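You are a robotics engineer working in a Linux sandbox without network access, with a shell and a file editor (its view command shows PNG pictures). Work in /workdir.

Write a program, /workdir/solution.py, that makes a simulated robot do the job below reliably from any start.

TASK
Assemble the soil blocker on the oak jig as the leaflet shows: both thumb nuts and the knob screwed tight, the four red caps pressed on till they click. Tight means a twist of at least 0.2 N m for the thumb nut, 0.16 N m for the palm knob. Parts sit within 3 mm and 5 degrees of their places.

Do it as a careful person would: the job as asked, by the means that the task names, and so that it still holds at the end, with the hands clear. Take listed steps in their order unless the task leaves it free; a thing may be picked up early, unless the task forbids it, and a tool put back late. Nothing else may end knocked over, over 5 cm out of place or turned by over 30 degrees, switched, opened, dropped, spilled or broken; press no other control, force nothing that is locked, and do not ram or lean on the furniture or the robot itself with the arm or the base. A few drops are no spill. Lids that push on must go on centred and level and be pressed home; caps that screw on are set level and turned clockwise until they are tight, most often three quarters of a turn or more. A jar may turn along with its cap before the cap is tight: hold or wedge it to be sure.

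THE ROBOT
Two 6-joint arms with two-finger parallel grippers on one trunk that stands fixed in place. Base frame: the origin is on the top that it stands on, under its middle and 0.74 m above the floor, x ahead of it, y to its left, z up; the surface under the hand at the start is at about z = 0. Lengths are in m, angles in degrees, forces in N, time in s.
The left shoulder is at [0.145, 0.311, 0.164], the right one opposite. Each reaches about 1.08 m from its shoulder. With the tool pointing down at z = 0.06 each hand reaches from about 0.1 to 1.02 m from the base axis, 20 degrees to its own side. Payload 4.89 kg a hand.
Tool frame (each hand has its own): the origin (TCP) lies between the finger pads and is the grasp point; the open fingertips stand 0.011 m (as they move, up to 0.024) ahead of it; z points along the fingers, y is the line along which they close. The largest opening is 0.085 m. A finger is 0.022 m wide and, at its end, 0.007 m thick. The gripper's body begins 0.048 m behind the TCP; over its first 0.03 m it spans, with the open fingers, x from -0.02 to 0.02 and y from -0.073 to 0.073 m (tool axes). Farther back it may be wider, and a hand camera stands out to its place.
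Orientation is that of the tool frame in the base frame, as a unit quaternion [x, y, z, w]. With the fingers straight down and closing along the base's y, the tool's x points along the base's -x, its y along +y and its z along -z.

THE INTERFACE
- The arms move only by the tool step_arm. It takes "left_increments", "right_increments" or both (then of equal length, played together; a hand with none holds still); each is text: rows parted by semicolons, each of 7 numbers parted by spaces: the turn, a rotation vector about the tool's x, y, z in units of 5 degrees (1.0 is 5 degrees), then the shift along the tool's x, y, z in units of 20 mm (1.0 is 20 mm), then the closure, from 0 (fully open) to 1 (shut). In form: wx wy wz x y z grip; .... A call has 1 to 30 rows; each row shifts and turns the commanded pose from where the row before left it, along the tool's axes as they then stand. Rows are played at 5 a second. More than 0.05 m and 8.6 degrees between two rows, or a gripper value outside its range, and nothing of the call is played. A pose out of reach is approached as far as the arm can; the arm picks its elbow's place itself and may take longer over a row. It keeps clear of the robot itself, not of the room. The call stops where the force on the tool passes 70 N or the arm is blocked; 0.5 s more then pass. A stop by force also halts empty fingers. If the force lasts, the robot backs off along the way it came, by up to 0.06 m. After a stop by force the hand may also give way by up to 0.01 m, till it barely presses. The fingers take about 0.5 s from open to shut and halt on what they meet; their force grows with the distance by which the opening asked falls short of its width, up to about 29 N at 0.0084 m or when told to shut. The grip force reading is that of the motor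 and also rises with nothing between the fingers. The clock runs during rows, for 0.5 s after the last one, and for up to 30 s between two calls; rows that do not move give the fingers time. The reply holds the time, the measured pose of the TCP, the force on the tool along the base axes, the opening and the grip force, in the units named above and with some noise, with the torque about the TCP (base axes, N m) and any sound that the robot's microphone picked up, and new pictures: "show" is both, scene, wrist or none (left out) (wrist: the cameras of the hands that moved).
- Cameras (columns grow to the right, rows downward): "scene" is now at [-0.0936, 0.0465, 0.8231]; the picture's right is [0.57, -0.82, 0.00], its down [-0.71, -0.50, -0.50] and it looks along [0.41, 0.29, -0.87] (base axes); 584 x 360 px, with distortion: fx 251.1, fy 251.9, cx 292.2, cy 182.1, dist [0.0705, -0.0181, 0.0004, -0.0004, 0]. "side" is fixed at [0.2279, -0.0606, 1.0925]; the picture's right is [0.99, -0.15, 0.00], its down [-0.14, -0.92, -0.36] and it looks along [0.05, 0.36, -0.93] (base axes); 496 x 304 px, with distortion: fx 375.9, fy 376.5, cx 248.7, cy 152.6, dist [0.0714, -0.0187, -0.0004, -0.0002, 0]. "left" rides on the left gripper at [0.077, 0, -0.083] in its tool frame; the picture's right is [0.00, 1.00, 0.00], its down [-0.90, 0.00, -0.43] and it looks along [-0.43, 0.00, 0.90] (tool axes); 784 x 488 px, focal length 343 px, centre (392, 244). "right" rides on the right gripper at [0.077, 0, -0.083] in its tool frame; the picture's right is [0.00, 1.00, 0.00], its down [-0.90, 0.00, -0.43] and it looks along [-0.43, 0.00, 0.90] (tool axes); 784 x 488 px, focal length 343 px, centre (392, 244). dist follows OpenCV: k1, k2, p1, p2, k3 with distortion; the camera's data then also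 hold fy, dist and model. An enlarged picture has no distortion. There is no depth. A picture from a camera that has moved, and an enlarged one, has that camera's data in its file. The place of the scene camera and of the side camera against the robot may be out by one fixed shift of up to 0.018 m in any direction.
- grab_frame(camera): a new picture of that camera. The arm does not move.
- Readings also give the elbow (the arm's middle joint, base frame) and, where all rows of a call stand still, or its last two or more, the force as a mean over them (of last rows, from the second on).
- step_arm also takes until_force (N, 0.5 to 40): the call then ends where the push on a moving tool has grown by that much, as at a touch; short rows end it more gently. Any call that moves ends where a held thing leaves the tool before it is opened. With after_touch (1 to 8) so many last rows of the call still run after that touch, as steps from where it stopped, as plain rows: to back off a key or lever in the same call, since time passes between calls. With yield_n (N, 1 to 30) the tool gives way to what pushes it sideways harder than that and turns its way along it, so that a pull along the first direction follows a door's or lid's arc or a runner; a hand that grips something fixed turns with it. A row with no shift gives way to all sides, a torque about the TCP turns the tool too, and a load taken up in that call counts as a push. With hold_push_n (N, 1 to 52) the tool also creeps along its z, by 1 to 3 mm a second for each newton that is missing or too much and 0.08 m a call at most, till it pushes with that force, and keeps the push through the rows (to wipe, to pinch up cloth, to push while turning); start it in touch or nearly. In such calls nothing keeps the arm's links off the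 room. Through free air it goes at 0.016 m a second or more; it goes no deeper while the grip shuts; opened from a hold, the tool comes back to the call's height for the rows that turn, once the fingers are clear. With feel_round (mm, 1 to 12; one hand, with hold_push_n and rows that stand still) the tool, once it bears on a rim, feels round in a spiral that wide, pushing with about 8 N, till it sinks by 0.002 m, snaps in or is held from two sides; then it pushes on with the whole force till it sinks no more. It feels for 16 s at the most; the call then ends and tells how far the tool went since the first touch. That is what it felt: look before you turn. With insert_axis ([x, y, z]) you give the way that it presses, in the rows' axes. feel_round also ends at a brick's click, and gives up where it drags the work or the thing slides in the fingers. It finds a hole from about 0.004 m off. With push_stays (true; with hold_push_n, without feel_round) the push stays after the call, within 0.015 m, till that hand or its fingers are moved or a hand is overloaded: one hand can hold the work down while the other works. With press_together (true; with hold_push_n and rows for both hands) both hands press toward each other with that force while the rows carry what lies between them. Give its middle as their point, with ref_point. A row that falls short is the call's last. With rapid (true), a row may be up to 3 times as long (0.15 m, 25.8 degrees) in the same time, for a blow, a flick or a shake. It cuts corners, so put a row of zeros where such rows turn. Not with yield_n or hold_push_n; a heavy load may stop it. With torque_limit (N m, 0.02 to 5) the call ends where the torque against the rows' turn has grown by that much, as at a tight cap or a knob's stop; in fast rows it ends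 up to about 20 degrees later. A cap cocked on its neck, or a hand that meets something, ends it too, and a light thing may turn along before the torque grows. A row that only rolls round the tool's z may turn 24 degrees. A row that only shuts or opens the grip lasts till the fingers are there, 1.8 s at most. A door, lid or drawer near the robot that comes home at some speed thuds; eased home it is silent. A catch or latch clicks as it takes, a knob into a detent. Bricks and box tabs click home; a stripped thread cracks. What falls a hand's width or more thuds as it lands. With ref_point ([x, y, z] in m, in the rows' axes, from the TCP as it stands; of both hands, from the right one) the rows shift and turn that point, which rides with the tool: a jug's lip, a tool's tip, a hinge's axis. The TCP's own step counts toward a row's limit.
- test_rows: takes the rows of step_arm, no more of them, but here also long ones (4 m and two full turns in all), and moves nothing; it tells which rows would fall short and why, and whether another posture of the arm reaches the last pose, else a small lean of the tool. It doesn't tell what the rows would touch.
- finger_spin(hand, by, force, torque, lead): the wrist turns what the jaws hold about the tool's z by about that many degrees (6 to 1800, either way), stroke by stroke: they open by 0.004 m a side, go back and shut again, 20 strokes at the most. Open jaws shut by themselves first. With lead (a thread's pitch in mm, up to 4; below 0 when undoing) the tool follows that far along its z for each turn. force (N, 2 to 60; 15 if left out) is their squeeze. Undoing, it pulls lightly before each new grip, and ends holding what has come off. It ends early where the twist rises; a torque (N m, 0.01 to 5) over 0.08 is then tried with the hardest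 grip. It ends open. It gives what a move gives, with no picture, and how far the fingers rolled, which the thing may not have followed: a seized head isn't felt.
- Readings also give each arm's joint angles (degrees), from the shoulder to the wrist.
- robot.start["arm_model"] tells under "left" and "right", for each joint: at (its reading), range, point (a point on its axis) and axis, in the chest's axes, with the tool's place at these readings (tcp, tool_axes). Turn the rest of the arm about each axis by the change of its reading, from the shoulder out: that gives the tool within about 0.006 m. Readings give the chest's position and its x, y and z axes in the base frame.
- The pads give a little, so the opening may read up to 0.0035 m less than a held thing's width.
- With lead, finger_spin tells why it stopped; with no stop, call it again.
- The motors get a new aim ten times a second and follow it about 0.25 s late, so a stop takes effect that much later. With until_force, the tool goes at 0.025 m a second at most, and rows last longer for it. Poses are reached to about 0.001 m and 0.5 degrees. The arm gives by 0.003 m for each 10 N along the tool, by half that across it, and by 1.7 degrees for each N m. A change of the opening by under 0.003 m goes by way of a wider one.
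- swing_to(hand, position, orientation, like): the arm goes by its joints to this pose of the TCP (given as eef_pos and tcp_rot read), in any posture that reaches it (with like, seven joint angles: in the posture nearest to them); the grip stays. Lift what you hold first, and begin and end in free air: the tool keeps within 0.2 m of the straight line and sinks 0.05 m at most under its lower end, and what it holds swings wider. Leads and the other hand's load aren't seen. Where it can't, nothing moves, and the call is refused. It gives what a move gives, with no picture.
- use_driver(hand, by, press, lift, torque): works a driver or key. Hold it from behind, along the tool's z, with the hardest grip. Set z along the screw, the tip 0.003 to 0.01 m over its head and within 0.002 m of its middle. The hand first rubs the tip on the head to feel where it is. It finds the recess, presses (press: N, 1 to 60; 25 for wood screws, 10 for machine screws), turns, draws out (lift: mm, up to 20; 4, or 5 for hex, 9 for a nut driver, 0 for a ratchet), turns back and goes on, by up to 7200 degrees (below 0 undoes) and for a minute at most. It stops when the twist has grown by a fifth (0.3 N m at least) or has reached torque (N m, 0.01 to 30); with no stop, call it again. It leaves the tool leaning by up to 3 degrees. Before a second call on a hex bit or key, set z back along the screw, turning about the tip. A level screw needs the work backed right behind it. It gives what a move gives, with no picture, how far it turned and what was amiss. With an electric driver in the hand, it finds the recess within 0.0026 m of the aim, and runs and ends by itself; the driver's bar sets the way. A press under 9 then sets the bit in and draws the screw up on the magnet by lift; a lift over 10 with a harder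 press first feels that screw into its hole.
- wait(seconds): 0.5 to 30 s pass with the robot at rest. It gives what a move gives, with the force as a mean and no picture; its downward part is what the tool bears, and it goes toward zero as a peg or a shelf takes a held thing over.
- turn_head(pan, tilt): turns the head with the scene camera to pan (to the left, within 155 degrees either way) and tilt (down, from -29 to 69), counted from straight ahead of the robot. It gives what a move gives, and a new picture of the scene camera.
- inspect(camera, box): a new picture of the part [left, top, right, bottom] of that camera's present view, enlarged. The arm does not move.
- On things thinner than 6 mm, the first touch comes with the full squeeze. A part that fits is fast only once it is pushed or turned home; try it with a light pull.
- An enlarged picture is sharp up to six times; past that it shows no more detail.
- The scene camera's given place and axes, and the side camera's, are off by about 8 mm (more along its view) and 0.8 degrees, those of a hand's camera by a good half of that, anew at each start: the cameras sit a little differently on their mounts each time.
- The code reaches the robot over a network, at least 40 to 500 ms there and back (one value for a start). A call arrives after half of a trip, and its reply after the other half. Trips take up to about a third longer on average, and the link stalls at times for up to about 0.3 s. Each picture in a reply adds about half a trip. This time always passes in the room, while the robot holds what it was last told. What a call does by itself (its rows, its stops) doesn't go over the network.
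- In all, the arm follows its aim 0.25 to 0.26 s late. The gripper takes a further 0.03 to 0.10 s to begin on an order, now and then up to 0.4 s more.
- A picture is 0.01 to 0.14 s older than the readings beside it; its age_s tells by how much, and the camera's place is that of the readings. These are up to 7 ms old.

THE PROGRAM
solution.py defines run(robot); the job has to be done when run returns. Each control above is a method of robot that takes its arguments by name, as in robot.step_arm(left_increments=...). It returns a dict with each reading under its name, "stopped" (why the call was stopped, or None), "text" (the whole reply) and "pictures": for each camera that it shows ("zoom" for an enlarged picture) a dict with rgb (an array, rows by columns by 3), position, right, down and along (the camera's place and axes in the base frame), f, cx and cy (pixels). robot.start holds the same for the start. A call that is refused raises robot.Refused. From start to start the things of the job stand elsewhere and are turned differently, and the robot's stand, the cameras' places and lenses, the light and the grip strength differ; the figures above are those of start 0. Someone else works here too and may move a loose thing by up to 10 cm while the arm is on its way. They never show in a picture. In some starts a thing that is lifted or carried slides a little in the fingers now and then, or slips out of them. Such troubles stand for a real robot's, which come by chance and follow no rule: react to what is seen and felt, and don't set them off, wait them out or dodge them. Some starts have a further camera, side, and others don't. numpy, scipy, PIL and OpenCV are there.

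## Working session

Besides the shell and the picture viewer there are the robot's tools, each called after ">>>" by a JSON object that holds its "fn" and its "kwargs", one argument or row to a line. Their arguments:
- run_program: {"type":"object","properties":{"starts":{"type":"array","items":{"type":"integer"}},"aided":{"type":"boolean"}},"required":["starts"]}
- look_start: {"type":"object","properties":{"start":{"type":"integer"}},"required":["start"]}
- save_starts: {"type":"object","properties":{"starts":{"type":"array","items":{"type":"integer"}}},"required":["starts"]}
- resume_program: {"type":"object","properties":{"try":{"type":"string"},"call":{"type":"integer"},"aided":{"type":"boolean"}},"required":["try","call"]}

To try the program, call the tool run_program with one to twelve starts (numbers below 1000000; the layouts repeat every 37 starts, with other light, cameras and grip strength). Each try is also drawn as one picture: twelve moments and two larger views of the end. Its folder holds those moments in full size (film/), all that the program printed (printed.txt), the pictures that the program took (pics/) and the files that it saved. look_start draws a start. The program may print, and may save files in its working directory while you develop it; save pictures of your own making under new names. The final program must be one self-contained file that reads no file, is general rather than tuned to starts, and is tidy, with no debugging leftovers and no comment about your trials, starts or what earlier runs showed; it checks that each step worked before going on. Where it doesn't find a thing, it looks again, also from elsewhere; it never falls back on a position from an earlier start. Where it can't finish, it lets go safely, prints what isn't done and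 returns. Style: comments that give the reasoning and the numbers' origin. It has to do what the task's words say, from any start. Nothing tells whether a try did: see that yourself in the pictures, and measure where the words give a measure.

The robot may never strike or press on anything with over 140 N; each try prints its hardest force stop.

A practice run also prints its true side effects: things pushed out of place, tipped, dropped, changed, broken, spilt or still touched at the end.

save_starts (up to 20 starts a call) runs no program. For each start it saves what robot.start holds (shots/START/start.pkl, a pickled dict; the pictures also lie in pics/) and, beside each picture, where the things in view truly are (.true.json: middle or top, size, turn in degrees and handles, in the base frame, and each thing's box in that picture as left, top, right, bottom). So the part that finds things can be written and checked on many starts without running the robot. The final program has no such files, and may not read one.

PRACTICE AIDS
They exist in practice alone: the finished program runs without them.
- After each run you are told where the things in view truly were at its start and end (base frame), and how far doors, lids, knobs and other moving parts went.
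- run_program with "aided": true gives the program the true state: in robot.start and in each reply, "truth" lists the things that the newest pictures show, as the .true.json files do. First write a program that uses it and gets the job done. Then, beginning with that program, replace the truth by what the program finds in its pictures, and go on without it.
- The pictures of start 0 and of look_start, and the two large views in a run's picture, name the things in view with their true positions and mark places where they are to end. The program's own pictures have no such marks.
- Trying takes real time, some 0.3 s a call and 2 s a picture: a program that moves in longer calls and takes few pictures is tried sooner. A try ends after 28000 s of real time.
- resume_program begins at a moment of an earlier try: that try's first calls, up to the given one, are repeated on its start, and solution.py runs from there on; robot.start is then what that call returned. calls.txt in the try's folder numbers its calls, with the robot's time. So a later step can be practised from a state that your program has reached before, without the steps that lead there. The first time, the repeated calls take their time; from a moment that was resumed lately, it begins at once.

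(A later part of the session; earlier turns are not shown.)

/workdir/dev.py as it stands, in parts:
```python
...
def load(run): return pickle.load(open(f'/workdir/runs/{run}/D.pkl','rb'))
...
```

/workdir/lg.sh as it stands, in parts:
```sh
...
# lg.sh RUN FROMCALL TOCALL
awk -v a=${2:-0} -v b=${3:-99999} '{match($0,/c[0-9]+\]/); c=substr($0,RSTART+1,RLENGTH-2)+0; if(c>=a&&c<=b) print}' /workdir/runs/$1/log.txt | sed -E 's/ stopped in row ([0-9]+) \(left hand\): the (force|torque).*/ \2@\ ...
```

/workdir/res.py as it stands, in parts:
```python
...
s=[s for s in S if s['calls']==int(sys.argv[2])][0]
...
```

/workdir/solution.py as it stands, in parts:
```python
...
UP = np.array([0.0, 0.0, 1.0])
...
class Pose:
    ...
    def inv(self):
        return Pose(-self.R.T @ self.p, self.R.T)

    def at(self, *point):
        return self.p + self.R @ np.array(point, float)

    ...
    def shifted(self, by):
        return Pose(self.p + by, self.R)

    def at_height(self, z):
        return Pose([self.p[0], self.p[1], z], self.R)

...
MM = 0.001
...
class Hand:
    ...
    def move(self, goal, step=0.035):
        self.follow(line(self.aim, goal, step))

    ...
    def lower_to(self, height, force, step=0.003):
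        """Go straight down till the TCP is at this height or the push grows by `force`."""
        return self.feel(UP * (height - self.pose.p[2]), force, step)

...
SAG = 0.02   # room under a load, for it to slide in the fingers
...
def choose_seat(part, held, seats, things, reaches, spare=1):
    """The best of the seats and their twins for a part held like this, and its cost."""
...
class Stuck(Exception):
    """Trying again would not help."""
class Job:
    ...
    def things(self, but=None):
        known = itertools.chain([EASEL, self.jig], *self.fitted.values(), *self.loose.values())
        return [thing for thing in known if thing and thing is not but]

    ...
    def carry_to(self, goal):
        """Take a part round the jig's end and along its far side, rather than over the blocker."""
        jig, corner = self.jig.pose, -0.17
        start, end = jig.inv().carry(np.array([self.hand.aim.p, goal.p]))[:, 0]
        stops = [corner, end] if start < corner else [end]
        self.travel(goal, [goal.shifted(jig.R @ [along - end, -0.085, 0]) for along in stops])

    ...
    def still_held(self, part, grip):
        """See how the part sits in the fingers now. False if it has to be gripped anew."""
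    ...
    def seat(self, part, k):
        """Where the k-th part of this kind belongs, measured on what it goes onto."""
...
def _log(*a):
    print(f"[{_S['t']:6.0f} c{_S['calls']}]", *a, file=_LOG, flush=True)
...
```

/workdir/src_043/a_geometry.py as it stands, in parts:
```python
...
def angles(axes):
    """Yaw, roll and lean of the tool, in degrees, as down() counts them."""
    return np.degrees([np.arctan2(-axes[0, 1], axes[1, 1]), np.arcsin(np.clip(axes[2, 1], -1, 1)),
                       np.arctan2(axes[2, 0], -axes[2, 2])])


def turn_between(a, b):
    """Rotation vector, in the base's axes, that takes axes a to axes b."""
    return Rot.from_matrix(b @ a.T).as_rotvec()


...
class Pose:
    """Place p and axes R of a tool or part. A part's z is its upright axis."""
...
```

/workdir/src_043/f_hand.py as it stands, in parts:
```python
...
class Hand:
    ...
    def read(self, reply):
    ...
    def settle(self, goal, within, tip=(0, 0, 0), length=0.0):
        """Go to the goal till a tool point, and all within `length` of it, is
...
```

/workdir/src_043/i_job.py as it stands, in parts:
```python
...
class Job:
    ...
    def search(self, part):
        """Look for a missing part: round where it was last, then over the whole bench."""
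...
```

View /workdir/v/m1.png

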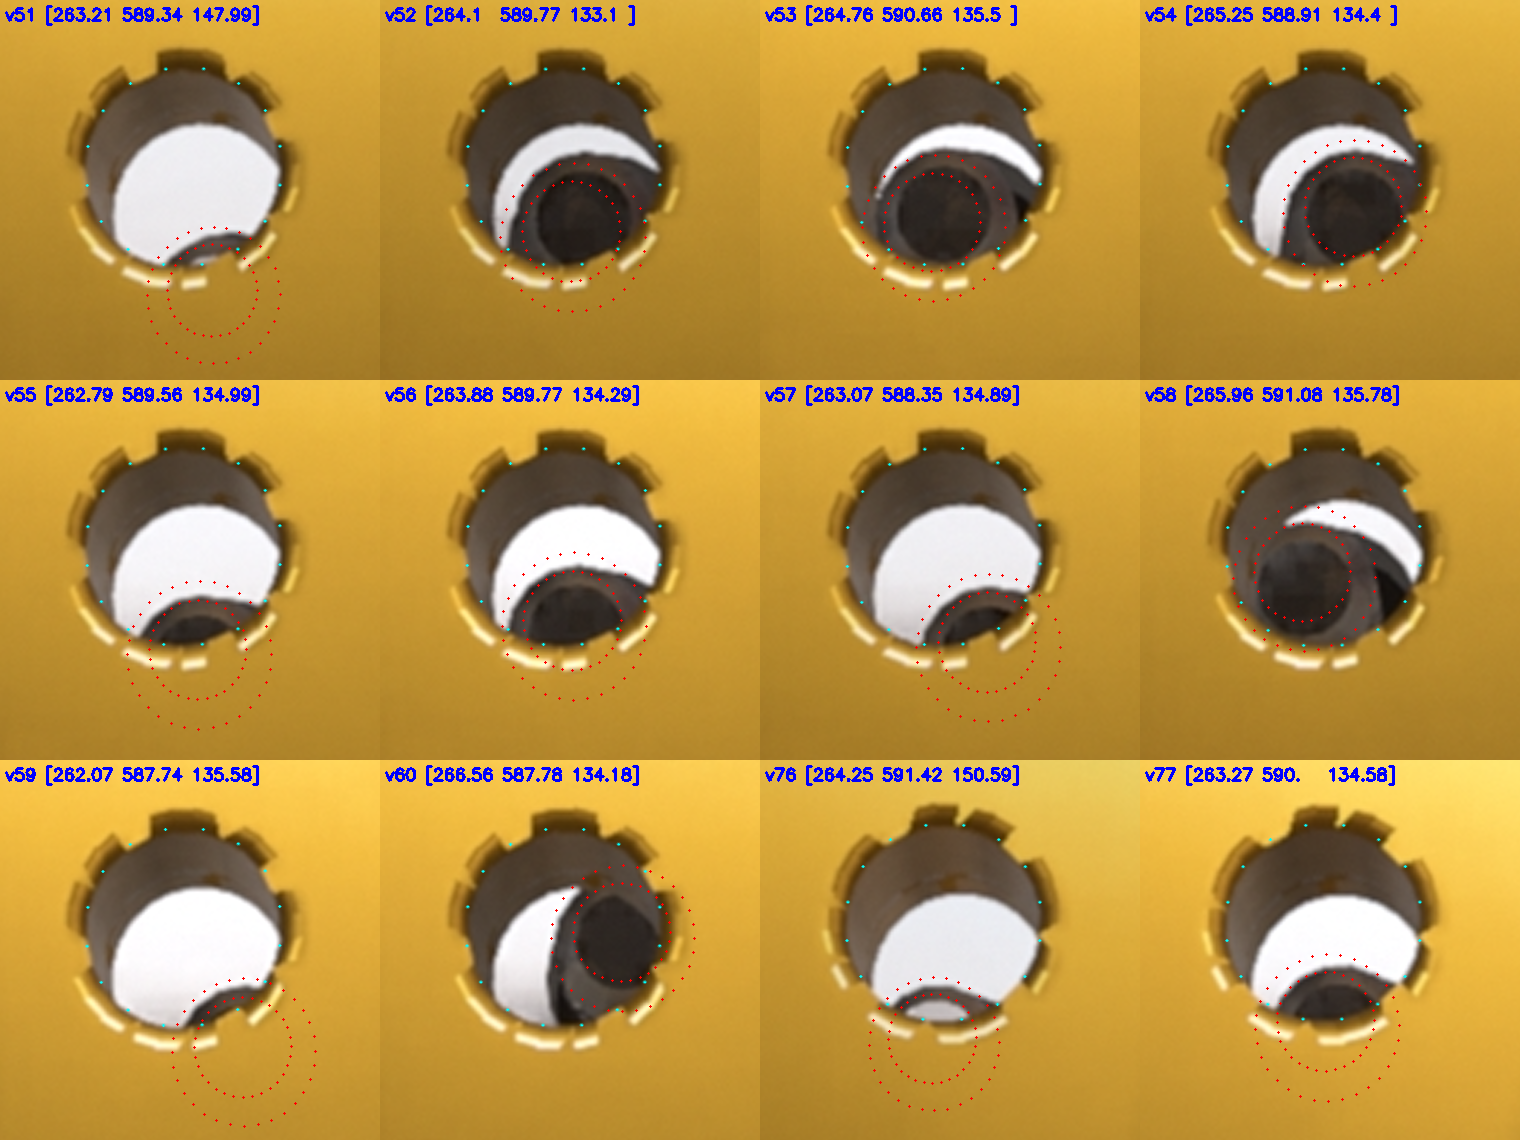

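```bash
cd /workdir; cat res.py mk.sh; cat > x4.py <<'EOF'
def _insert(s, part, grip, seat):
    hand = s.hand
    gate = part.gates[0] + 0.004
    twin, _ = choose_seat(part, hand.load.pose, [seat], s.things(), hand.reaches)
    s.carry_to(twin.at_height(gate + SAG) @ hand.load.pose.inv())
    rnd = np.random.default_rng(1)
    for i in range(64):
        if i % 8 == 0: s.still_held(part, grip)
        held = hand.load.pose
        force = (4, 10)[i % 2]
        off = rnd.uniform(-1.3, 1.3, 2) * (1 if force == 4 else 1.4)
        aim = twin.shifted(np.r_[off, 0] * MM)
        hand.move(aim.at_height(gate) @ held.inv(), step=0.015)
        a = (hand.pose.at(*held.p) - seat.p) * 1000
        hand.lower_to((aim.at_height(0.115) @ held.inv()).p[2], force=force, step=0.0015)
        b = (hand.pose.at(*held.p) - seat.p) * 1000
        _log('EXP', force, f'{a[0]:.2f} {a[1]:.2f} -> {b[0]:.2f} {b[1]:.2f} {b[2]+115:.1f}', hand.force, hand.width, hand.stopped[:20])
        hand.move(hand.aim.shifted((gate + 0.003 - hand.pose.at(*held.p)[2]) * UP), step=0.01)
    raise Stuck('x')
Job.insert = _insert
EOF
python res.py 043_start9 253 x4.py; tail -c 300 solution.py
```

```text
"""res.py RUN CALL [extra files]: build solution.py to resume at that call"""
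import sys,pickle,base64,glob,subprocess
d=f'/workdir/runs/{sys.argv[1]}'; S=[]
with open(d+'/states.pkl','rb') as f:
    while True:
        try: S.append(pickle.load(f))
        except EOFError: break
print(d,[s['calls'] for s in S])
s=[s for s in S if s['calls']==int(sys.argv[2])][0]
open('/workdir/resume_state.py','w').write(f"RESUME = {base64.b64encode(pickle.dumps(s))!r}\n")
subprocess.run(['/workdir/mk.sh','/workdir/trace.py','/workdir/resume_state.py',*sys.argv[3:]])
#!/bin/bash
cat /workdir/src/*.py "$@" > /workdir/solution.py
/workdir/runs/043_start9 [21, 104, 140, 166, 193, 222, 253, 394, 412, 652, 672, 826, 866, 903, 931, 962, 997, 1028, 1059, 1101, 1134]
(*held.p) - seat.p) * 1000
        _log('EXP', force, f'{a[0]:.2f} {a[1]:.2f} -> {b[0]:.2f} {b[1]:.2f} {b[2]+115:.1f}', hand.force, hand.width, hand.stopped[:20])
        hand.move(hand.aim.shifted((gate + 0.003 - hand.pose.at(*held.p)[2]) * UP), step=0.01)
    raise Stuck('x')
Job.insert = _insert
```

>>> {"fn": "resume_program", "kwargs": {
  "try": "043_start9",
  "call": 253,
  "aided": true
}}

```text
start 9: the program ran to its end; ended at 661 s after 221 calls; force stops 0; side effects: none; picture: runs/044_start9/film.png
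truly, at the start (base frame, m): four-cell mould middle [0.533, 0.509, 0.053], turned -102.0 degrees; guide bar middle [0.373, 0.458, 0.019], turned -87.0 degrees; press bar middle [0.432, 0.462, 0.025], turned -87.0 degrees; ejector middle [0.52, 0.316, 0.077], turned -96.0 degrees; spring middle [0.359, 0.178, 0.041], turned 92.0 degrees; ejector middle [0.6, 0.308, 0.077], turned -96.0 degrees; spring middle [0.361, 0.114, 0.041], turned 92.0 degrees; ejector middle [0.512, 0.236, 0.077], turned -96.0 degrees; spring middle [0.416, 0.18, 0.041], turned 92.0 degrees; ejector middle [0.592, 0.228, 0.077], turned -96.0 degrees; spring middle [0.418, 0.116, 0.041], turned 92.0 degrees; push cap middle [0.246, 0.175, 0.016], turned 92.0 degrees; push cap middle [0.247, 0.111, 0.016], turned 92.0 degrees; push cap middle [0.303, 0.177, 0.016], turned 92.0 degrees; push cap middle [0.304, 0.113, 0.016], turned 92.0 degrees; thumb nut middle [0.189, 0.174, 0.015], turned 92.0 degrees
truly, at the end (base frame, m): four-cell mould middle [0.262, 0.469, 0.073], turned -90.0 degrees; guide bar middle [0.263, 0.469, 0.11], turned -90.0 degrees; press bar middle [0.432, 0.462, 0.025], turned -87.0 degrees; ejector middle [0.264, 0.495, 0.129], turned -90.0 degrees; spring middle [0.359, 0.178, 0.041], turned 92.0 degrees; ejector middle [0.264, 0.392, 0.129], turned -180.0 degrees; spring middle [0.361, 0.114, 0.041], turned 92.0 degrees; ejector middle [0.442, 0.256, 0.021], turned -108.0 degrees; spring middle [0.416, 0.18, 0.041], turned 92.0 degrees; ejector middle [0.264, 0.444, 0.129], turned -180.0 degrees; spring middle [0.418, 0.116, 0.041], turned 92.0 degrees; push cap middle [0.246, 0.175, 0.016], turned 92.0 degrees; push cap middle [0.247, 0.111, 0.016], turned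 92.0 degrees; push cap middle [0.302, 0.177, 0.016], turned 92.0 degrees; push cap middle [0.304, 0.113, 0.016], turned 92.0 degrees; thumb nut middle [0.189, 0.174, 0.015], turned 92.0 degrees
stopped: x
not done: 2 x thumb nut
not done: 4 x spring
not done: 1 x press bar
not done: 4 x cap
not done: 1 x knob
```

```bash
cd /workdir; grep -E "fit measure|held|EXP" runs/044_start9/log.txt | grep -v " EXP " | head -12 | cut -c1-150; for f in 4 10; do grep "EXP $f " runs/044_start9/log.txt | sed -E 's/stopped in row/r/; s/ +/ /g' | cut -c1-110; echo; done
```

```text
[     0 c254]   fit measure mould v0 q0.88 [263.3 469.4  19.7] y-90.1 t0.0 d[-0.7  0.4 -0.3] true [264. 469.  73.] foot 20 y-90.0 t0
[   389 c267]   held True slid [-0.4 -0.1  0. ] turn [-0.   0.  -0.1]
[   398 c272]   held True slid [-0.3 -0.   0. ] turn [-0.   0.   0.6]
[   432 c297]   held True slid [-0.3 -0.1  0. ] turn [-0.   0.   0.2]
[   464 c322]   held True slid [-0.3 -0.   0. ] turn [-0.   0.   0.3]
[   495 c347]   held True slid [0.2 0.  0. ] turn [-0.   0.  -0.3]
[   529 c372]   held True slid [-0.3 -0.   0. ] turn [-0.   0.   0.4]
[   560 c397]   held True slid [0.1 0.  0. ] turn [-0.   0.   0.4]
[   590 c422]   held True slid [0.1 0.1 0. ] turn [-0.   0.  -0.2]
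[   622 c447]   held True slid [-0.3 -0.   0. ] turn [-0.   0.   0.3]
[ 402 c274] EXP 4 -0.58 3.12 -> 0.12 3.32 125.0 [0.3 0.3 0.4] 0.0258 r 4 (le
[ 409 c280] EXP 4 -0.18 0.94 -> 0.47 -0.02 120.9 [0.3 0.2 0.1] 0.0258 r 8 (le
[ 418 c286] EXP 4 0.02 -1.98 -> -0.18 -2.28 125.1 [ 0.3 -0.2 0.2] 0.0258 r 5 (le
[ 425 c292] EXP 4 -0.78 0.12 -> 0.12 0.52 124.4 [-0.1 0.1 0.8] 0.0258 r 6 (le
[ 434 c299] EXP 4 -1.16 0.21 -> -1.56 -0.59 124.5 [ 0.3 -0.1 0.4] 0.0258 r 5 (le
[ 443 c305] EXP 4 0.44 0.21 -> 0.54 -0.99 125.2 [ 0.1 -0.5 0.5] 0.0258 r 5 (le
[ 450 c311] EXP 4 1.24 0.01 -> 1.04 -0.09 125.2 [-0.4 0.1 0.8] 0.0258 r 4 (le
[ 458 c317] EXP 4 -0.91 0.93 -> -1.21 0.93 121.0 [-0.4 -1. 0.1] 0.0258 r 8 (le
[ 467 c324] EXP 4 0.76 -0.27 -> 0.41 -0.47 124.9 [ 0.2 -0.4 0.7] 0.0258 r 6 (le
[ 474 c330] EXP 4 0.46 -0.47 -> -0.39 -1.27 125.1 [-0.2 -0.1 0.2] 0.0258 r 5 (le
[ 482 c336] EXP 4 1.76 -0.57 -> 0.51 -0.87 124.9 [0.4 0.4 0.6] 0.0258 r 6 (le
[ 490 c342] EXP 4 1.86 -0.37 -> 1.51 -0.41 124.6 [0.1 0.5 1.7] 0.0258 r 6 (le
[ 498 c349] EXP 4 -0.68 0.10 -> 0.27 0.61 124.1 [-0.8 -0.5 -0.4] 0.0258 r 5 (le
[ 507 c355] EXP 4 -1.83 -0.59 -> -0.78 -0.10 120.9 [-0.9 0.4 1.1] 0.0258 r 8 (le
[ 516 c361] EXP 4 1.32 -0.60 -> 1.02 -0.90 124.7 [-0.1 0.1 0.6] 0.0258 r 5 (le
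[ 523 c367] EXP 4 -0.33 -2.10 -> -0.43 -2.20 124.9 [-0.3 0.3 -0.4] 0.0258 r 4 (le
[ 532 c374] EXP 4 0.67 -1.36 -> 0.87 -1.26 124.9 [-0.8 -0.4 0.4] 0.0258 r 4 (le
[ 540 c380] EXP 4 0.87 0.04 -> 0.97 0.24 125.0 [-0.2 -0.3 0. ] 0.0258 r 5 (le
[ 548 c386] EXP 4 0.67 -1.46 -> 0.67 -1.46 125.2 [0.1 1. 1.1] 0.0258 r 5 (le
[ 555 c392] EXP 4 0.87 -0.56 -> 0.77 0.34 124.9 [0.5 0.1 0.2] 0.0258 r 6 (le
[ 563 c399] EXP 4 0.73 -1.57 -> 0.83 -1.37 124.9 [-0.8 -0.4 0.4] 0.0258 r 4 (le
[ 571 c405] EXP 4 0.03 -2.37 -> 1.23 -2.47 124.8 [0.8 0.1 0.1] 0.0258 r 6 (le
[ 578 c411] EXP 4 -0.12 -3.00 -> 0.53 -1.69 125.0 [ 0.8 -0.5 -0.3] 0.0258 r 4 (le
[ 586 c417] EXP 4 0.38 -1.90 -> -0.67 -1.70 125.1 [-0.3 0.2 0. ] 0.0258 r 5 (le
[ 594 c424] EXP 4 -2.03 -1.01 -> -0.83 -0.27 120.9 [-0.2 0.9 0.5] 0.0258 r 8 (le
[ 603 c430] EXP 4 0.97 -0.71 -> 0.42 -1.41 125.1 [ 0. 0.5 -0.4] 0.0258 r 5 (le
[ 610 c436] EXP 4 0.52 -0.81 -> 2.02 -1.61 125.1 [-0.3 0.5 1. ] 0.0258 r 4 (le
[ 618 c442] EXP 4 1.87 -1.71 -> 1.77 -1.81 125.1 [-0.9 0.6 0. ] 0.0258 r 5 (le
[ 626 c449] EXP 4 -1.60 -0.70 -> 0.24 0.34 121.0 [ 1. -0.7 1.1] 0.0258 r 8 (le
[ 634 c455] EXP 4 -0.10 -0.94 -> 0.40 -1.19 125.1 [ 0.1 -0.8 0.4] 0.0258 r 5 (le
[ 641 c461] EXP 4 -1.30 -0.49 -> 0.80 -0.19 124.9 [ 0.7 -0.7 -0.6] 0.0258 r 5 (le
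[ 649 c467] EXP 4 0.30 -0.59 -> 0.50 -1.39 124.9 [1. 0. 1.2] 0.0258 r 5 (le

[ 405 c277] EXP 10 -1.63 1.44 -> -0.78 2.84 125.1 [ 0.4 0.4 -0.4] 0.0258 r 5 (le
[ 414 c283] EXP 10 0.32 -1.58 -> 1.42 -1.18 125.0 [0. 0.6 1.4] 0.0258 r 7 (le
[ 421 c289] EXP 10 0.42 -0.28 -> 0.62 -0.38 124.8 [ 0.3 -0.6 1.9] 0.0258 r 6 (le
[ 430 c295] EXP 10 0.82 -1.58 -> -0.18 -0.54 120.9 [0.7 1. 0.3] 0.0258 r 10 (l
[ 438 c302] EXP 10 -1.66 -0.69 -> -0.59 -0.39 121.1 [0.8 1. 1.2] 0.0258 r 8 (le
[ 447 c308] EXP 10 0.14 1.61 -> 0.34 1.61 125.1 [ 0.4 -0.8 0.2] 0.0258 r 6 (le
[ 454 c314] EXP 10 0.84 -2.59 -> 0.61 -2.09 125.1 [1. 0.5 0.4] 0.0258 r 7 (le
[ 463 c320] EXP 10 -0.21 -1.57 -> 0.04 -2.67 125.0 [0.5 1.1 0.8] 0.0258 r 5 (le
[ 471 c327] EXP 10 1.16 0.73 -> 1.51 0.13 125.1 [0.6 0.2 0. ] 0.0258 r 6 (le
[ 478 c333] EXP 10 0.96 -2.17 -> 0.91 -3.07 125.0 [-0.4 0.1 0.6] 0.0258 r 5 (le
[ 486 c339] EXP 10 -0.04 -2.47 -> 0.51 -1.17 124.7 [-0.6 0.2 -0.6] 0.0258 r 6 (le
[ 494 c345] EXP 10 1.06 -0.57 -> 0.61 0.59 124.5 [1.1 0.4 1.8] 0.0258 r 7 (le
[ 502 c352] EXP 10 0.97 0.81 -> 0.32 0.71 120.8 [-0.1 0.1 0.2] 0.0258 r 8 (le
[ 511 c358] EXP 10 -0.73 -1.49 -> 0.57 -0.38 120.7 [ 1.4 5.6 -0.6] 0.0258 r 8 (le
[ 520 c364] EXP 10 1.57 -1.50 -> 1.47 -1.10 125.1 [ 0.1 -0.4 0.2] 0.0258 r 6 (le
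[ 528 c370] EXP 10 0.27 -0.50 -> 1.22 -0.50 120.9 [0.7 0.3 0.1] 0.0258 r 10 (l
[ 536 c377] EXP 10 -1.23 -0.86 -> -0.59 -0.36 121.0 [-1.1 0.5 0.2] 0.0258 r 9 (le
[ 544 c383] EXP 10 -1.73 -1.06 -> -1.33 -0.86 125.2 [0.4 0.5 0.2] 0.0258 r 7 (le
[ 552 c389] EXP 10 -0.43 -2.96 -> 0.67 -3.56 125.1 [0.3 0.2 0.7] 0.0258 r 5 (le
[ 559 c395] EXP 10 0.67 0.54 -> 1.57 0.84 124.8 [-0.2 -0.4 -0.3] 0.0258 r 7 (le
[ 567 c402] EXP 10 1.33 -2.27 -> 1.13 -1.47 124.9 [0.9 0. 0.4] 0.0258 r 6 (le
[ 575 c408] EXP 10 0.83 -1.67 -> 1.11 -2.67 125.1 [ 0.4 -0.4 -0.1] 0.0258 r 6 (le
[ 582 c414] EXP 10 0.63 -1.94 -> 1.83 -2.24 124.9 [ 0.5 -0.8 2.4] 0.0258 r 6 (le
[ 589 c420] EXP 10 -1.22 -0.24 -> -1.07 -1.19 125.3 [ 1.2 -0.2 1.2] 0.0258 r 6 (le
[ 599 c427] EXP 10 -0.08 -0.31 -> 0.02 0.03 120.7 [-0.4 0.3 0. ] 0.0258 r 8 (le
[ 607 c433] EXP 10 1.27 -1.31 -> 1.22 0.19 125.1 [-0.8 0.7 1.6] 0.0258 r 6 (le
[ 614 c439] EXP 10 0.37 -2.31 -> 0.67 -2.61 125.2 [-0.2 -0.8 0.5] 0.0258 r 6 (le
[ 621 c445] EXP 10 -0.88 -3.11 -> -1.23 -2.41 124.9 [ 0.4 -0.1 0.5] 0.0258 r 5 (le
[ 630 c452] EXP 10 0.50 -1.39 -> 1.20 -2.09 125.0 [-0.1 -0.9 0.6] 0.0258 r 6 (le
[ 637 c458] EXP 10 -0.00 0.71 -> 0.40 -0.64 124.8 [ 1. -0.2 0.3] 0.0258 r 6 (le
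[ 645 c464] EXP 10 1.00 -1.49 -> 1.10 -1.49 125.0 [-0.3 -1.1 0.1] 0.0258 r 7 (le
[ 653 c470] EXP 10 -1.30 -1.79 -> -0.85 -0.48 120.8 [-2. 3.9 2.1] 0.0258 r 10 (l
```

```bash
cd /workdir; cat > x4.py <<'EOF'
def _insert(s, part, grip, seat):
    hand = s.hand
    gate = part.gates[0] + 0.004
    twin, _ = choose_seat(part, hand.load.pose, [seat], s.things(), hand.reaches)
    s.carry_to(twin.at_height(gate + SAG) @ hand.load.pose.inv())
    rnd = np.random.default_rng(1)
    for i in range(30):
        if i % 3 == 0: s.still_held(part, grip)
        held = hand.load.pose
        wide, push = ((2, 8), (3, 8), (3, 5))[i % 3]
        ang = rnd.uniform(0, 6.3); off = np.array([np.cos(ang), np.sin(ang)]) * rnd.uniform(0.8, 2.2)
        aim = twin.shifted(np.r_[off, 0] * MM)
        hand.move(aim.at_height(gate) @ held.inv(), step=0.015)
        a = (hand.pose.at(*held.p) - seat.p) * 1000
        hand.lower_to((aim.at_height(0.115) @ held.inv()).p[2], force=4, step=0.0015)
        b = (hand.pose.at(*held.p) - seat.p) * 1000
        _log('EXP', wide, push, f'{a[0]:.2f} {a[1]:.2f} -> {b[0]:.2f} {b[1]:.2f} {b[2]+115:.1f}')
        if b[2] > 8:
            t0 = _S['t']
            r = s.robot.step_arm(left_increments='0 0 0 0 0 0 1;0 0 0 0 0 0 1', hold_push_n=push, feel_round=wide, insert_axis=[float(v) for v in -hand.aim.R[2]])
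            hand.read(r)
            c = (hand.pose.at(*held.p) - seat.p) * 1000
            _log('EXP   felt', f'{c[0]:.2f} {c[1]:.2f} {c[2]+115:.1f} t {_S["t"]-t0:.1f}', hand.force, hand.width, hand.stopped, '|', [l for l in r['text'].split('\n') if not l.startswith(('time', 'left', 'right', 'chest', 'head'))], np.degrees(turn_between(hand.aim.R, hand.pose.R)))
            hand.aim = Pose(hand.pose.p, hand.aim.R)
        goal = hand.aim.shifted((gate + 0.003 - hand.pose.at(*held.p)[2]) * UP)
        hand.move(goal, step=0.01)
        _log('EXP   up', (hand.pose.p - goal.p) * 1000, np.degrees(turn_between(goal.R, hand.pose.R)))
    raise Stuck('x')
Job.insert = _insert
EOF
python res.py 043_start9 253 x4.py
```

```text
/workdir/runs/043_start9 [21, 104, 140, 166, 193, 222, 253, 394, 412, 652, 672, 826, 866, 903, 931, 962, 997, 1028, 1059, 1101, 1134]
```

>>> {"fn": "resume_program", "kwargs": {
  "try": "043_start9",
  "call": 253,
  "aided": true
}}

```text
start 9: the program ran to its end; ended at 640 s after 130 calls; force stops 0; side effects: none; picture: runs/045_start9/film.png
truly, at the start (base frame, m): four-cell mould middle [0.533, 0.509, 0.053], turned -102.0 degrees; guide bar middle [0.373, 0.458, 0.019], turned -87.0 degrees; press bar middle [0.432, 0.462, 0.025], turned -87.0 degrees; ejector middle [0.52, 0.316, 0.077], turned -96.0 degrees; spring middle [0.359, 0.178, 0.041], turned 92.0 degrees; ejector middle [0.6, 0.308, 0.077], turned -96.0 degrees; spring middle [0.361, 0.114, 0.041], turned 92.0 degrees; ejector middle [0.512, 0.236, 0.077], turned -96.0 degrees; spring middle [0.416, 0.18, 0.041], turned 92.0 degrees; ejector middle [0.592, 0.228, 0.077], turned -96.0 degrees; spring middle [0.418, 0.116, 0.041], turned 92.0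 degrees; push cap middle [0.246, 0.175, 0.016], turned 92.0 degrees; push cap middle [0.247, 0.111, 0.016], turned 92.0 degrees; push cap middle [0.303, 0.177, 0.016], turned 92.0 degrees; push cap middle [0.304, 0.113, 0.016], turned 92.0 degrees; thumb nut middle [0.189, 0.174, 0.015], turned 92.0 degrees
truly, at the end (base frame, m): four-cell mould middle [0.263, 0.469, 0.073], turned -89.0 degrees; guide bar middle [0.263, 0.469, 0.11], turned -89.0 degrees; press bar middle [0.432, 0.462, 0.025], turned -87.0 degrees; ejector middle [0.263, 0.495, 0.129], turned -90.0 degrees; spring middle [0.359, 0.178, 0.041], turned 92.0 degrees; ejector middle [0.264, 0.393, 0.129], turned -180.0 degrees; spring middle [0.361, 0.114, 0.041], turned 92.0 degrees; ejector middle [0.442, 0.256, 0.021], turned -108.0 degrees; spring middle [0.416, 0.18, 0.041], turned 92.0 degrees; ejector middle [0.263, 0.444, 0.129], turned -180.0 degrees; spring middle [0.418, 0.116, 0.041], turned 92.0 degrees; push cap middle [0.246, 0.175, 0.016], turned 92.0 degrees; push cap middle [0.247, 0.111, 0.016], turned 92.0 degrees; push cap middle [0.302, 0.177, 0.016], turned 92.0 degrees; push cap middle [0.304, 0.113, 0.016], turned 92.0 degrees; thumb nut middle [0.189, 0.174, 0.015], turned 92.0 degrees
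stopped: x
not done: 2 x thumb nut
not done: 4 x spring
not done: 1 x press bar
not done: 4 x cap
not done: 1 x knob
```

```bash
cd /workdir; grep -E "EXP|held|CRASH" runs/045_start9/log.txt | sed -E 's/stopped in row/r/; s/ +/ /g' | cut -c1-250 | head -70
```

```text
[ 388 c267] held True slid [ 0.1 -0. 0. ] turn [-0. 0. -0.1]
[ 398 c272] held True slid [0.1 0. 0. ] turn [-0. 0. 0.1]
[ 401 c274] EXP 2 8 -0.53 0.68 -> 0.17 0.78 124.6
[ 408 c275] EXP felt 0.44 0.12 121.0 t 6.9 [-0.7 -0.6 6.8] 0.0258 r 2 (left hand): it sank and bears again, or is held from two sides; the commanded pose is now the measured one | ['the left tool went since the first touch: [0.0002, -0.0012, -0.0004]
[ 410 c276] EXP up [-1. 0.2 -0.6] [ 0.5 0.3 -0.1]
[ 412 c278] EXP 3 8 1.17 1.28 -> 1.51 1.57 124.9
[ 420 c279] EXP felt -1.19 1.40 120.7 t 8.0 [-0.1 0.2 7. ] 0.0258 r 2 (left hand): it sank and bears again, or is held from two sides; the commanded pose is now the measured one | ['the left tool went since the first touch: [-0.0028, 0.0, -0.0044]', 
[ 422 c280] EXP up [-0.7 0.3 -0.2] [-0.8 0.5 -0.6]
[ 424 c282] EXP 3 5 -0.38 1.58 -> 0.82 1.74 124.7
[ 434 c283] EXP felt -0.11 1.22 120.6 t 9.6 [-0.1 -0.6 4.2] 0.0258 r 2 (left hand): it sank and bears again, or is held from two sides; the commanded pose is now the measured one | ['the left tool went since the first touch: [-0.0012, 0.0009, -0.0042
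[ 435 c284] EXP up [-0.2 0.9 0.1] [-0.5 0.8 0.5]
[ 435 c285] held True slid [-0. -0.1 0. ] turn [0. 0. 0.]
[ 438 c287] EXP 2 8 0.40 -1.89 -> 0.99 -1.93 124.7
[ 455 c288] EXP felt -1.01 0.29 119.6 t 17.1 [-0.2 -0.1 7.2] 0.0258 None | ['the left tool went since the first touch: [-0.0017, 0.0024, -0.0051]'] [-0.9 0.5 0.2]
[ 457 c289] EXP up [-1.6 0.9 -0.9] [-0.8 0.5 -1.4]
[ 460 c291] EXP 3 8 0.14 -0.13 -> 0.24 -1.23 124.0
[ 469 c292] EXP felt 0.82 1.15 119.6 t 9.2 [0.2 0.2 7. ] 0.0258 r 2 (left hand): it sank and bears again, or is held from two sides; the commanded pose is now the measured one | ['the left tool went since the first touch: [0.001, 0.0026, -0.0043]', '
[ 470 c293] EXP up [ 0.3 -0.3 -0. ] [-0.6 0.9 0.6]
[ 473 c295] EXP 3 5 0.19 -0.89 -> -0.00 -1.15 123.5
[ 480 c296] EXP felt -2.03 1.07 119.4 t 6.7 [-0.3 0. 3.9] 0.0258 r 2 (left hand): it sank and bears again, or is held from two sides; the commanded pose is now the measured one | ['the left tool went since the first touch: [-0.0017, 0.0023, -0.004]',
[ 481 c297] EXP up [-0.4 0. -0.3] [-0.5 0.2 -0.1]
[ 481 c298] held True slid [-0.1 -0.1 0. ] turn [-0. 0. 0.2]
[ 484 c300] EXP 2 8 -0.49 2.12 -> 0.11 2.62 123.8
[ 493 c301] EXP felt 0.73 0.51 119.2 t 8.7 [0. 0.1 7. ] 0.0258 r 2 (left hand): it sank and bears again, or is held from two sides; the commanded pose is now the measured one | ['the left tool went since the first touch: [0.0011, -0.0018, -0.0043]', 
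[ 495 c302] EXP up [ 1. -0.8 -0.4] [-0.7 0.8 0.1]
[ 497 c304] EXP 3 8 -0.49 0.94 -> -0.59 1.84 123.4
[ 509 c305] EXP felt 0.88 0.13 118.5 t 11.9 [-0.6 0.2 7.1] 0.0256 r 2 (left hand): it sank and bears again, or is held from two sides; the commanded pose is now the measured one | ['the left tool went since the first touch: [0.0018, -0.0018, -0.0052]
[ 511 c306] EXP up [1. 0.3 0.6] [-0.4 1.4 -2.4]
[ 514 c308] EXP 3 5 0.36 2.08 -> 0.56 0.92 118.6
[ 516 c309] EXP up [-0.3 0.1 -0.1] [ 0.2 -0.1 0.1]
[ 516 c310] held True slid [-0.2 -0.1 0. ] turn [-0. 0. 0.2]
[ 520 c312] EXP 2 8 0.21 1.73 -> 0.01 1.33 118.6
[ 521 c313] EXP up [-0.1 1.5 -0. ] [ 0.2 -0.1 0.1]
[ 525 c315] EXP 3 8 -0.49 0.23 -> -0.09 -0.17 119.0
[ 526 c316] EXP up [-0.6 0.5 -0.6] [ 0.2 -0.1 0.1]
[ 529 c318] EXP 3 5 -2.59 0.33 -> -2.49 0.33 122.7
[ 530 c319] EXP up [-0. 1.1 0.1] [ 0.2 -0.1 0. ]
[ 530 c320] held True slid [-0.2 -0.1 0. ] turn [-0. 0. 0.1]
[ 533 c322] EXP 2 8 1.36 0.35 -> 2.06 0.25 122.8
[ 534 c323] EXP up [-0. -0.4 0.4] [ 0.2 -0.1 0.1]
[ 538 c325] EXP 3 8 -0.64 -0.75 -> -1.39 0.53 118.5
[ 540 c326] EXP up [0.2 0.4 0.2] [-0.1 -0.1 0. ]
[ 542 c328] EXP 3 5 0.86 0.83 -> 0.26 1.53 122.7
[ 544 c329] EXP up [-0.6 0.1 -0.3] [-0.1 -0.1 0. ]
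[ 544 c330] held True slid [-0.1 -0.1 0. ] turn [-0. 0. 0.1]
[ 547 c332] EXP 2 8 -1.80 -0.06 -> -1.50 -0.70 120.1
[ 549 c333] EXP up [ 0. -1.3 -0.1] [-0. -0.1 0. ]
[ 552 c335] EXP 3 8 -1.70 -2.86 -> -1.65 -0.42 118.9
[ 554 c336] EXP up [-0.5 -0.4 -0.3] [-0. -0.1 0. ]
[ 556 c338] EXP 3 5 -0.80 -1.52 -> -0.70 -1.52 123.0
[ 558 c339] EXP up [ 0.1 -0.8 -0.5] [-0. -0.1 0. ]
[ 558 c340] held True slid [-0.1 -0.2 0. ] turn [-0. 0. 0.2]
[ 560 c342] EXP 2 8 1.67 0.42 -> 2.17 0.02 123.3
[ 578 c343] EXP felt -1.47 -0.29 117.2 t 17.3 [-0.7 -1.1 7.1] 0.0256 None | ['the left tool went since the first touch: [-0.0023, 0.0, -0.006]'] [-0.6 0.8 -1.8]
[ 579 c344] EXP up [-0.3 -1.7 -0.5] [-0.7 0.8 -2.3]
[ 582 c346] EXP 3 8 -0.34 0.91 -> -0.74 0.91 120.8
[ 584 c347] EXP up [-1. 0.9 1. ] [0. 0. 0.]
[ 587 c349] EXP 3 5 -1.56 -0.81 -> -1.64 -1.95 121.0
[ 589 c350] EXP up [-0.5 -0.8 0.1] [0.1 0. 0.2]
[ 589 c351] held True slid [-0.7 -0.3 0. ] turn [0. 0. 0.1]
[ 592 c353] EXP 2 8 -1.68 -0.89 -> -0.15 -0.13 121.2
[ 594 c354] EXP up [ 0.1 0.5 -0.6] [0.2 0.1 0.1]
[ 597 c356] EXP 3 8 0.67 -1.09 -> 1.17 -0.99 120.8
[ 599 c357] EXP up [-0.4 -0.3 -0.1] [0.2 0.1 0.1]
[ 602 c359] EXP 3 5 -1.83 -0.29 -> -2.03 -0.33 117.0
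[ 604 c360] EXP up [-0.1 -0. 0.1] [0.2 0. 0.6]
[ 604 c361] held True slid [-0.5 -0.2 0. ] turn [0. 0. 0.1]
[ 607 c363] EXP 2 8 1.69 1.53 -> 1.29 1.53 120.9
[ 609 c364] EXP up [-1. 0.1 0.2] [0. 0. 0.]
[ 612 c366] EXP 3 8 -2.14 -2.59 -> -1.79 -0.75 118.8
```

```bash
cd /workdir; cat > t48.py <<'EOF'
import re,glob,collections,sys
C=collections.defaultdict(list)
for d in sorted(sum([glob.glob(f'runs/{p}_start*') for p in sys.argv[1:]],[])):
    cur=None
    for l in open(d+'/log.txt'):
        m=re.search(r'\] insert (.*)',l)
        if m: cur=m.group(1).strip(); n=0; continue
        if cur:
            if ' held ' in l: n+=1
            if '->' in l and 'tool' in l or '! insert' in l or '-> None' in l:
                C[cur].append(n if '!' not in l else -n); cur=None
for k,v in C.items(): print(k,dict(sorted(collections.Counter(v).items())))
EOF
python t48.py 043; echo; python t48.py 036 037 038 039 040 041 042; grep "EXP   felt" runs/045_start9/log.txt | head -3 | cut -c150-600
```

```text
mould {1: 6, 3: 1, 9: 1}
ejector {1: 29, 2: 3}
guide bar {1: 7, 2: 1}
thumb nut {-10: 1, 1: 11, 2: 5}
spring {1: 32}
press bar {1: 8}
cap {1: 32}
knob {1: 8}

mould {-2: 1, 0: 2, 1: 19}
ejector {-10: 3, -5: 1, -2: 1, -1: 1, 0: 14, 1: 64, 2: 1}
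guide bar {-10: 7, 0: 2, 1: 11, 2: 1}
thumb nut {-3: 1, 0: 3, 1: 18, 2: 1, 3: 3}
spring {0: 6, 1: 40}
press bar {1: 9}
cap {-10: 27, -9: 1, -1: 1, 0: 8, 1: 27}
knob {0: 2, 1: 9}
es; the commanded pose is now the measured one | ['the left tool went since the first touch: [0.0002, -0.0012, -0.0004]', 'stopped in row 2 (left hand): it sank and bears again, or is held from two sides; the commanded pose is now the measured one'] [ 0.5  0.3 -0.1]
des; the commanded pose is now the measured one | ['the left tool went since the first touch: [-0.0028, 0.0, -0.0044]', 'stopped in row 2 (left hand): it sank and bears again, or is held from two sides; the commanded pose is now the measured one'] [-0.9  0.5 -0.5]
des; the commanded pose is now the measured one | ['the left tool went since the first touch: [-0.0012, 0.0009, -0.0042]', 'stopped in row 2 (left hand): it sank and bears again, or is held from two sides; the commanded pose is now the measured one'] [-0.5  0.8  0.5]
```

```bash
cd /workdir; for r in runs/043_start*; do n=$(awk '/\] insert mould/{p=1} /step ejector/{p=0} p' $r/log.txt | grep -c " held "); echo $r $n; if [ $n -gt 1 ]; then awk '/\] step mould/{p=1} /step ejector/{p=0} p' $r/log.txt | sed -E 's/ stopped in row ([0-9]+) \(left hand\): the (force|torque).*/ \2@\1/; s/ +/ /g' | cut -c1-190 | grep -v "held True"; grep "jig \[" $r/log.txt | head -1; fi; done
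```

```text
runs/043_start10 1
runs/043_start11 1
runs/043_start13 3
[ 36 c21] step mould 0
[ 36 c25] test: left hand would fall short: row 2 (row 2: the arm would meet the robot's body; short by 0.004 m and 0.0 degrees; no clear posture reaches the last pos
[ 36 c26] grip [-88. 0. 10.] (0, 10, 0, 0.011) open 0.085 cpu 111 rss 311
[ 74 c30] fit close_in mould v10 q0.90 [530.4 526.7 -0.5] y92.1 t0.2 d[-0.5 -1. -0.1] true [531. 527. 53.] foot 0 y-88.0 t0
[ 74 c30] pick mould
[ 80 c33] settle 0.1,-1.4,-0.06
[ 84 c36] fit refit mould v11 q1.00 [530.6 525.9 29.1] y-87.9 t0.2 d[-0. -0.1 0. ] true [531. 527. 82.] foot 30 y-88.0 t0
[ 84 c36] -> True tool [-87.9 0.1 10.2] kind (0, 10, 0, 0.011) w 0.0538
[ 84 c36] insert mould
[ 90 c40] fit refit mould v12 q1.00 [263.1 470.9 89.4] y-90.1 t0.6 d[0.1 0.1 0. ] true [263. 471. 143.] foot 89 y-90.0 t1
[ 94 c43] step: [263. 472.1 136.5] [-0.6, 0.1, -4.6] 0.0538 force@5
[ 94 c43] settle -0.0,-1.7,0.09
[ 96 c45] fit refit mould v13 q1.00 [263.1 470.2 75.2] y-90.0 t0.1 d[ 0.1 -0.1 0. ] true [263. 471. 129.] foot 76 y-90.0 t0
[ 103 c49] step: [263.4 471.8 120.6] [-0.4, -1.1, -4.8] 0.0538 force@10
[ 103 c49] settle 0.3,-1.0,0.07 0.3,-1.0,0.08
[ 105 c51] fit refit mould v14 q1.00 [263.1 469.5 75.7] y-90.0 t0.1 d[ 0.1 -0.1 0. ] true [263. 470. 129.] foot 76 y-90.0 t0
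[ 114 c56] step: [264.5 470.2 94.6] [0.6, 0.0, -3.9] 0.0538 force@19
[ 114 c56] settle -0.5,-0.9,0.08 0.3,-1.7,-0.09 -0.4,-1.1,0.08
[ 114 c56] -> tool [-90.1 -0.1 11.4] off [ 1.5 -0.5 -0.8] click False
[ 124 c62] fit measure mould v15 q0.84 [264.6 470.1 19.6] y-90.0 t0.0 d[ 0.1 0.3 -0.4] true [264. 470. 73.] foot 20 y-90.0 t0
[    36 c21]   -> jig [263.  470.3   0. ] y90.0 t0.0 mould:1 ejector:4 guide bar:1 thumb nut:2 spring:4 press bar:1 cap:4 knob:1
runs/043_start14 1
runs/043_start17 1
runs/043_start6 1
runs/043_start7 1
runs/043_start9 9
[ 34 c21] step mould 0
[ 34 c27] test: left hand would fall short: row 2 (row 2: the arm would meet the robot's body; short by 0.013 m and 0.0 degrees; no clear posture reaches the last pos
[ 34 c28] test: left hand would fall short: row 3 (row 3: the arm would meet the robot's body; short by 0.011 m and 0.0 degrees; no clear posture reaches the last pos
[ 34 c28] grip [-101.6 0. 10. ] (0, 10, 0, 0.011) open 0.085 cpu 110 rss 310
[ 71 c32] fit close_in mould v10 q0.90 [532.5 508.8 -0.9] y78.5 t0.1 d[-0.4 -1. -0. ] true [533. 509. 53.] foot 0 y-102.0 t0
[ 71 c32] pick mould
[ 78 c36] settle -2.2,-0.9,-0.28 -1.3,-0.5,-0.28
[ 81 c39] fit refit mould v11 q0.99 [532.7 509.2 28.7] y-101.4 t0.5 d[-0.1 0.4 -0. ] true [533. 510. 82.] foot 30 y-102.0 t0
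[ 81 c39] -> True tool [-101.5 0. 10.1] kind (0, 10, 0, 0.011) w 0.0543
[ 81 c39] insert mould
[ 87 c43] fit refit mould v12 q0.99 [262.7 471.3 90.2] y-90.2 t0.4 d[-0.1 0.5 -0. ] true [263. 471. 143.] foot 89 y-90.0 t1
[ 100 c55] step: [262.1 471.1 136.5] [0.9, -1.7, -4.2] 0.0543 force@5
[ 100 c55] settle 0.0,0.8,0.34 0.5,-0.3,0.18 -0.8,0.5,0.26 0.6,0.1,-0.22 0.6,0.1,-0.22 -0.3,-0.4,-0.22 -0.6,0.7,0.26 0.6,0.9,0.26 -0.3,-0.8,-0.22 0.3,0.7,-0.22
[ 102 c57] fit refit mould v13 q0.98 [263.2 470.7 75.8] y-90.2 t0.0 d[-0.1 0.3 -0. ] true [264. 471. 129.] foot 76 y-90.0 t0
[ 106 c61] step: [262.4 471.9 137. ] [0.0, -1.8, -3.1] 0.0543 force@5
[ 106 c61] settle 0.3,1.4,0.22 -0.5,0.7,0.22
[ 108 c63] fit refit mould v14 q0.98 [261.4 470.9 75.1] y-89.7 t0.0 d[-0.1 0.3 -0. ] true [262. 471. 128.] foot 76 y-90.0 t0
[ 115 c69] step: [264.2 471.5 136.9] [-0.2, -0.5, -3.7] 0.0543 force@5
[ 115 c69] settle 1.3,1.2,0.20 -0.9,0.5,0.20 0.8,0.2,0.20 0.5,0.9,0.20
[ 116 c71] fit refit mould v15 q0.97 [264.2 471.3 76.2] y-90.1 t0.1 d[-0.1 0.3 -0. ] true [265. 472. 129.] foot 77 y-90.0 t0
[ 122 c75] step: [261.6 469.9 118.8] [1.6, 1.2, -4.5] 0.0543 force@11
[ 122 c75] settle -1.3,1.0,0.16 -0.6,0.3,0.16
[ 125 c77] fit refit mould v16 q0.98 [259.7 471.4 76.7] y-90.0 t0.0 d[-0.1 0.4 -0. ] true [260. 472. 130.] foot 76 y-90.0 t0
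[ 129 c80] step: [262.8 471.1 122.7] [-0.5, -1.6, -6.0] 0.0543 force@11
[ 129 c80] settle 0.7,0.2,0.12
[ 131 c82] fit refit mould v17 q0.97 [263.5 469.7 74.8] y-89.9 t0.2 d[-0.1 0.3 -0. ] true [264. 470. 128.] foot 76 y-90.0 t0
[ 137 c84] step: [261.9 469.2 101.4] [-0.3, 0.9, -5.5] 0.0543 force@17
[ 139 c86] fit refit mould v18 q0.97 [261.8 468.8 75.8] y-89.9 t0.1 d[-0.1 0.3 -0. ] true [262. 469. 129.] foot 76 y-90.0 t0
[ 143 c89] step: [263.8 472.1 138.4] [0.4, -0.4, -4.3] 0.0543 force@5
[ 143 c89] settle 0.9,0.2,0.07
[ 145 c91] fit refit mould v19 q0.97 [263.8 471.7 76.1] y-89.9 t0.2 d[-0.1 0.3 -0. ] true [264. 472. 129.] foot 77 y-90.0 t0
[ 148 c93] step: [261. 469.3 136.7] [-0.5, -0.3, -5.1] 0.0543 force@6
[ 149 c95] fit refit mould v20 q0.97 [260.8 469.6 76.2] y-90.0 t0.0 d[-0.1 0.3 -0. ] true [261. 470. 130.] foot 76 y-90.0 t0
[ 156 c98] step: [264.3 469. 95.6] [-0.6, 0.2, -4.8] 0.0543 force@19
[ 156 c98] settle 1.1,-0.8,-0.01
[ 156 c98] -> tool [-90.1 -0.1 11.1] off [ 1.6 -1.5 -0.5] click False
[ 166 c104] fit measure mould v21 q0.81 [264.2 469.2 19.7] y-90.0 t0.0 d[-0. 0.3 -0.3] true [264. 469. 73.] foot 20 y-90.0 t0
[    34 c21]   -> jig [262.5 470.4   0. ] y90.1 t0.0 mould:1 ejector:4 guide bar:1 thumb nut:2 spring:4 press bar:1 cap:4 knob:1
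```

```bash
cd /workdir; cat > x4.py <<'EOF'
def _insert(s, part, grip, seat):
    hand = s.hand
    gate = part.gates[0] + 0.004
    twin, _ = choose_seat(part, hand.load.pose, [seat], s.things(), hand.reaches)
    s.carry_to(twin.at_height(gate + SAG) @ hand.load.pose.inv())
    for i in range(36):
        s.still_held(part, grip)
        held = hand.load.pose
        force = (4, 8, 12)[i % 3]
        hand.settle(twin.at_height(gate) @ held.inv(), part.play, held.p, 0.13)
        a = (hand.pose.at(*held.p) - seat.p) * 1000
        hand.lower_to((twin.at_height(0.014) @ held.inv()).p[2], force=force, step=0.003)
        b = (hand.pose.at(*held.p) - seat.p) * 1000
        _log('EXP', force, f'{a[0]:.2f} {a[1]:.2f} -> {b[0]:.2f} {b[1]:.2f} {b[2]+20:.1f}', hand.force, hand.width, angles(hand.pose.R), (hand.stopped or '')[:20])
        hand.move(hand.aim.shifted((gate + 0.006 - hand.pose.at(*held.p)[2]) * UP), step=0.01)
    raise Stuck('x')
Job.insert = _insert
EOF
python res.py 043_start9 21 x4.py
```

```text
/workdir/runs/043_start9 [21, 104, 140, 166, 193, 222, 253, 394, 412, 652, 672, 826, 866, 903, 931, 962, 997, 1028, 1059, 1101, 1134]
```

>>> {"fn": "resume_program", "kwargs": {
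  "try": "043_start9",
  "call": 21,
  "aided": true
}}

```text
start 9: the program ran to its end; ended at 374 s after 202 calls; force stops 0; side effects: none; picture: runs/046_start9/film.png
truly, at the start (base frame, m): four-cell mould middle [0.533, 0.509, 0.053], turned -102.0 degrees; guide bar middle [0.373, 0.458, 0.019], turned -87.0 degrees; press bar middle [0.432, 0.462, 0.025], turned -87.0 degrees; ejector middle [0.52, 0.316, 0.077], turned -96.0 degrees; spring middle [0.359, 0.178, 0.041], turned 92.0 degrees; ejector middle [0.6, 0.308, 0.077], turned -96.0 degrees; spring middle [0.361, 0.114, 0.041], turned 92.0 degrees; ejector middle [0.512, 0.236, 0.077], turned -96.0 degrees; spring middle [0.416, 0.18, 0.041], turned 92.0 degrees; ejector middle [0.592, 0.228, 0.077], turned -96.0 degrees; spring middle [0.418, 0.116, 0.041], turned 92.0 degrees; push cap middle [0.246, 0.175, 0.016], turned 92.0 degrees; push cap middle [0.247, 0.111, 0.016], turned 92.0 degrees; push cap middle [0.303, 0.177, 0.016], turned 92.0 degrees; push cap middle [0.304, 0.113, 0.016], turned 92.0 degrees; thumb nut middle [0.189, 0.174, 0.015], turned 92.0 degrees
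truly, at the end (base frame, m): four-cell mould middle [0.262, 0.47, 0.073], turned -90.0 degrees; guide bar middle [0.373, 0.458, 0.019], turned -87.0 degrees; press bar middle [0.432, 0.462, 0.025], turned -87.0 degrees; ejector middle [0.52, 0.316, 0.077], turned -96.0 degrees; spring middle [0.359, 0.178, 0.041], turned 92.0 degrees; ejector middle [0.6, 0.308, 0.077], turned -96.0 degrees; spring middle [0.361, 0.114, 0.041], turned 92.0 degrees; ejector middle [0.512, 0.236, 0.077], turned -96.0 degrees; spring middle [0.416, 0.18, 0.041], turned 92.0 degrees; ejector middle [0.592, 0.228, 0.077], turned -96.0 degrees; spring middle [0.418, 0.116, 0.041], turned 92.0 degrees; push cap middle [0.246, 0.175, 0.016], turned 92.0 degrees; push cap middle [0.247, 0.111, 0.016], turned 92.0 degrees; push cap middle [0.303, 0.177, 0.016], turned 92.0 degrees; push cap middle [0.304, 0.113, 0.016], turned 92.0 degrees; thumb nut middle [0.189, 0.174, 0.015], turned 92.0 degrees
stopped: x
not done: 1 x mould
not done: 4 x ejector
not done: 1 x guide bar
not done: 2 x thumb nut
not done: 4 x spring
not done: 1 x press bar
not done: 4 x cap
not done: 1 x knob
```

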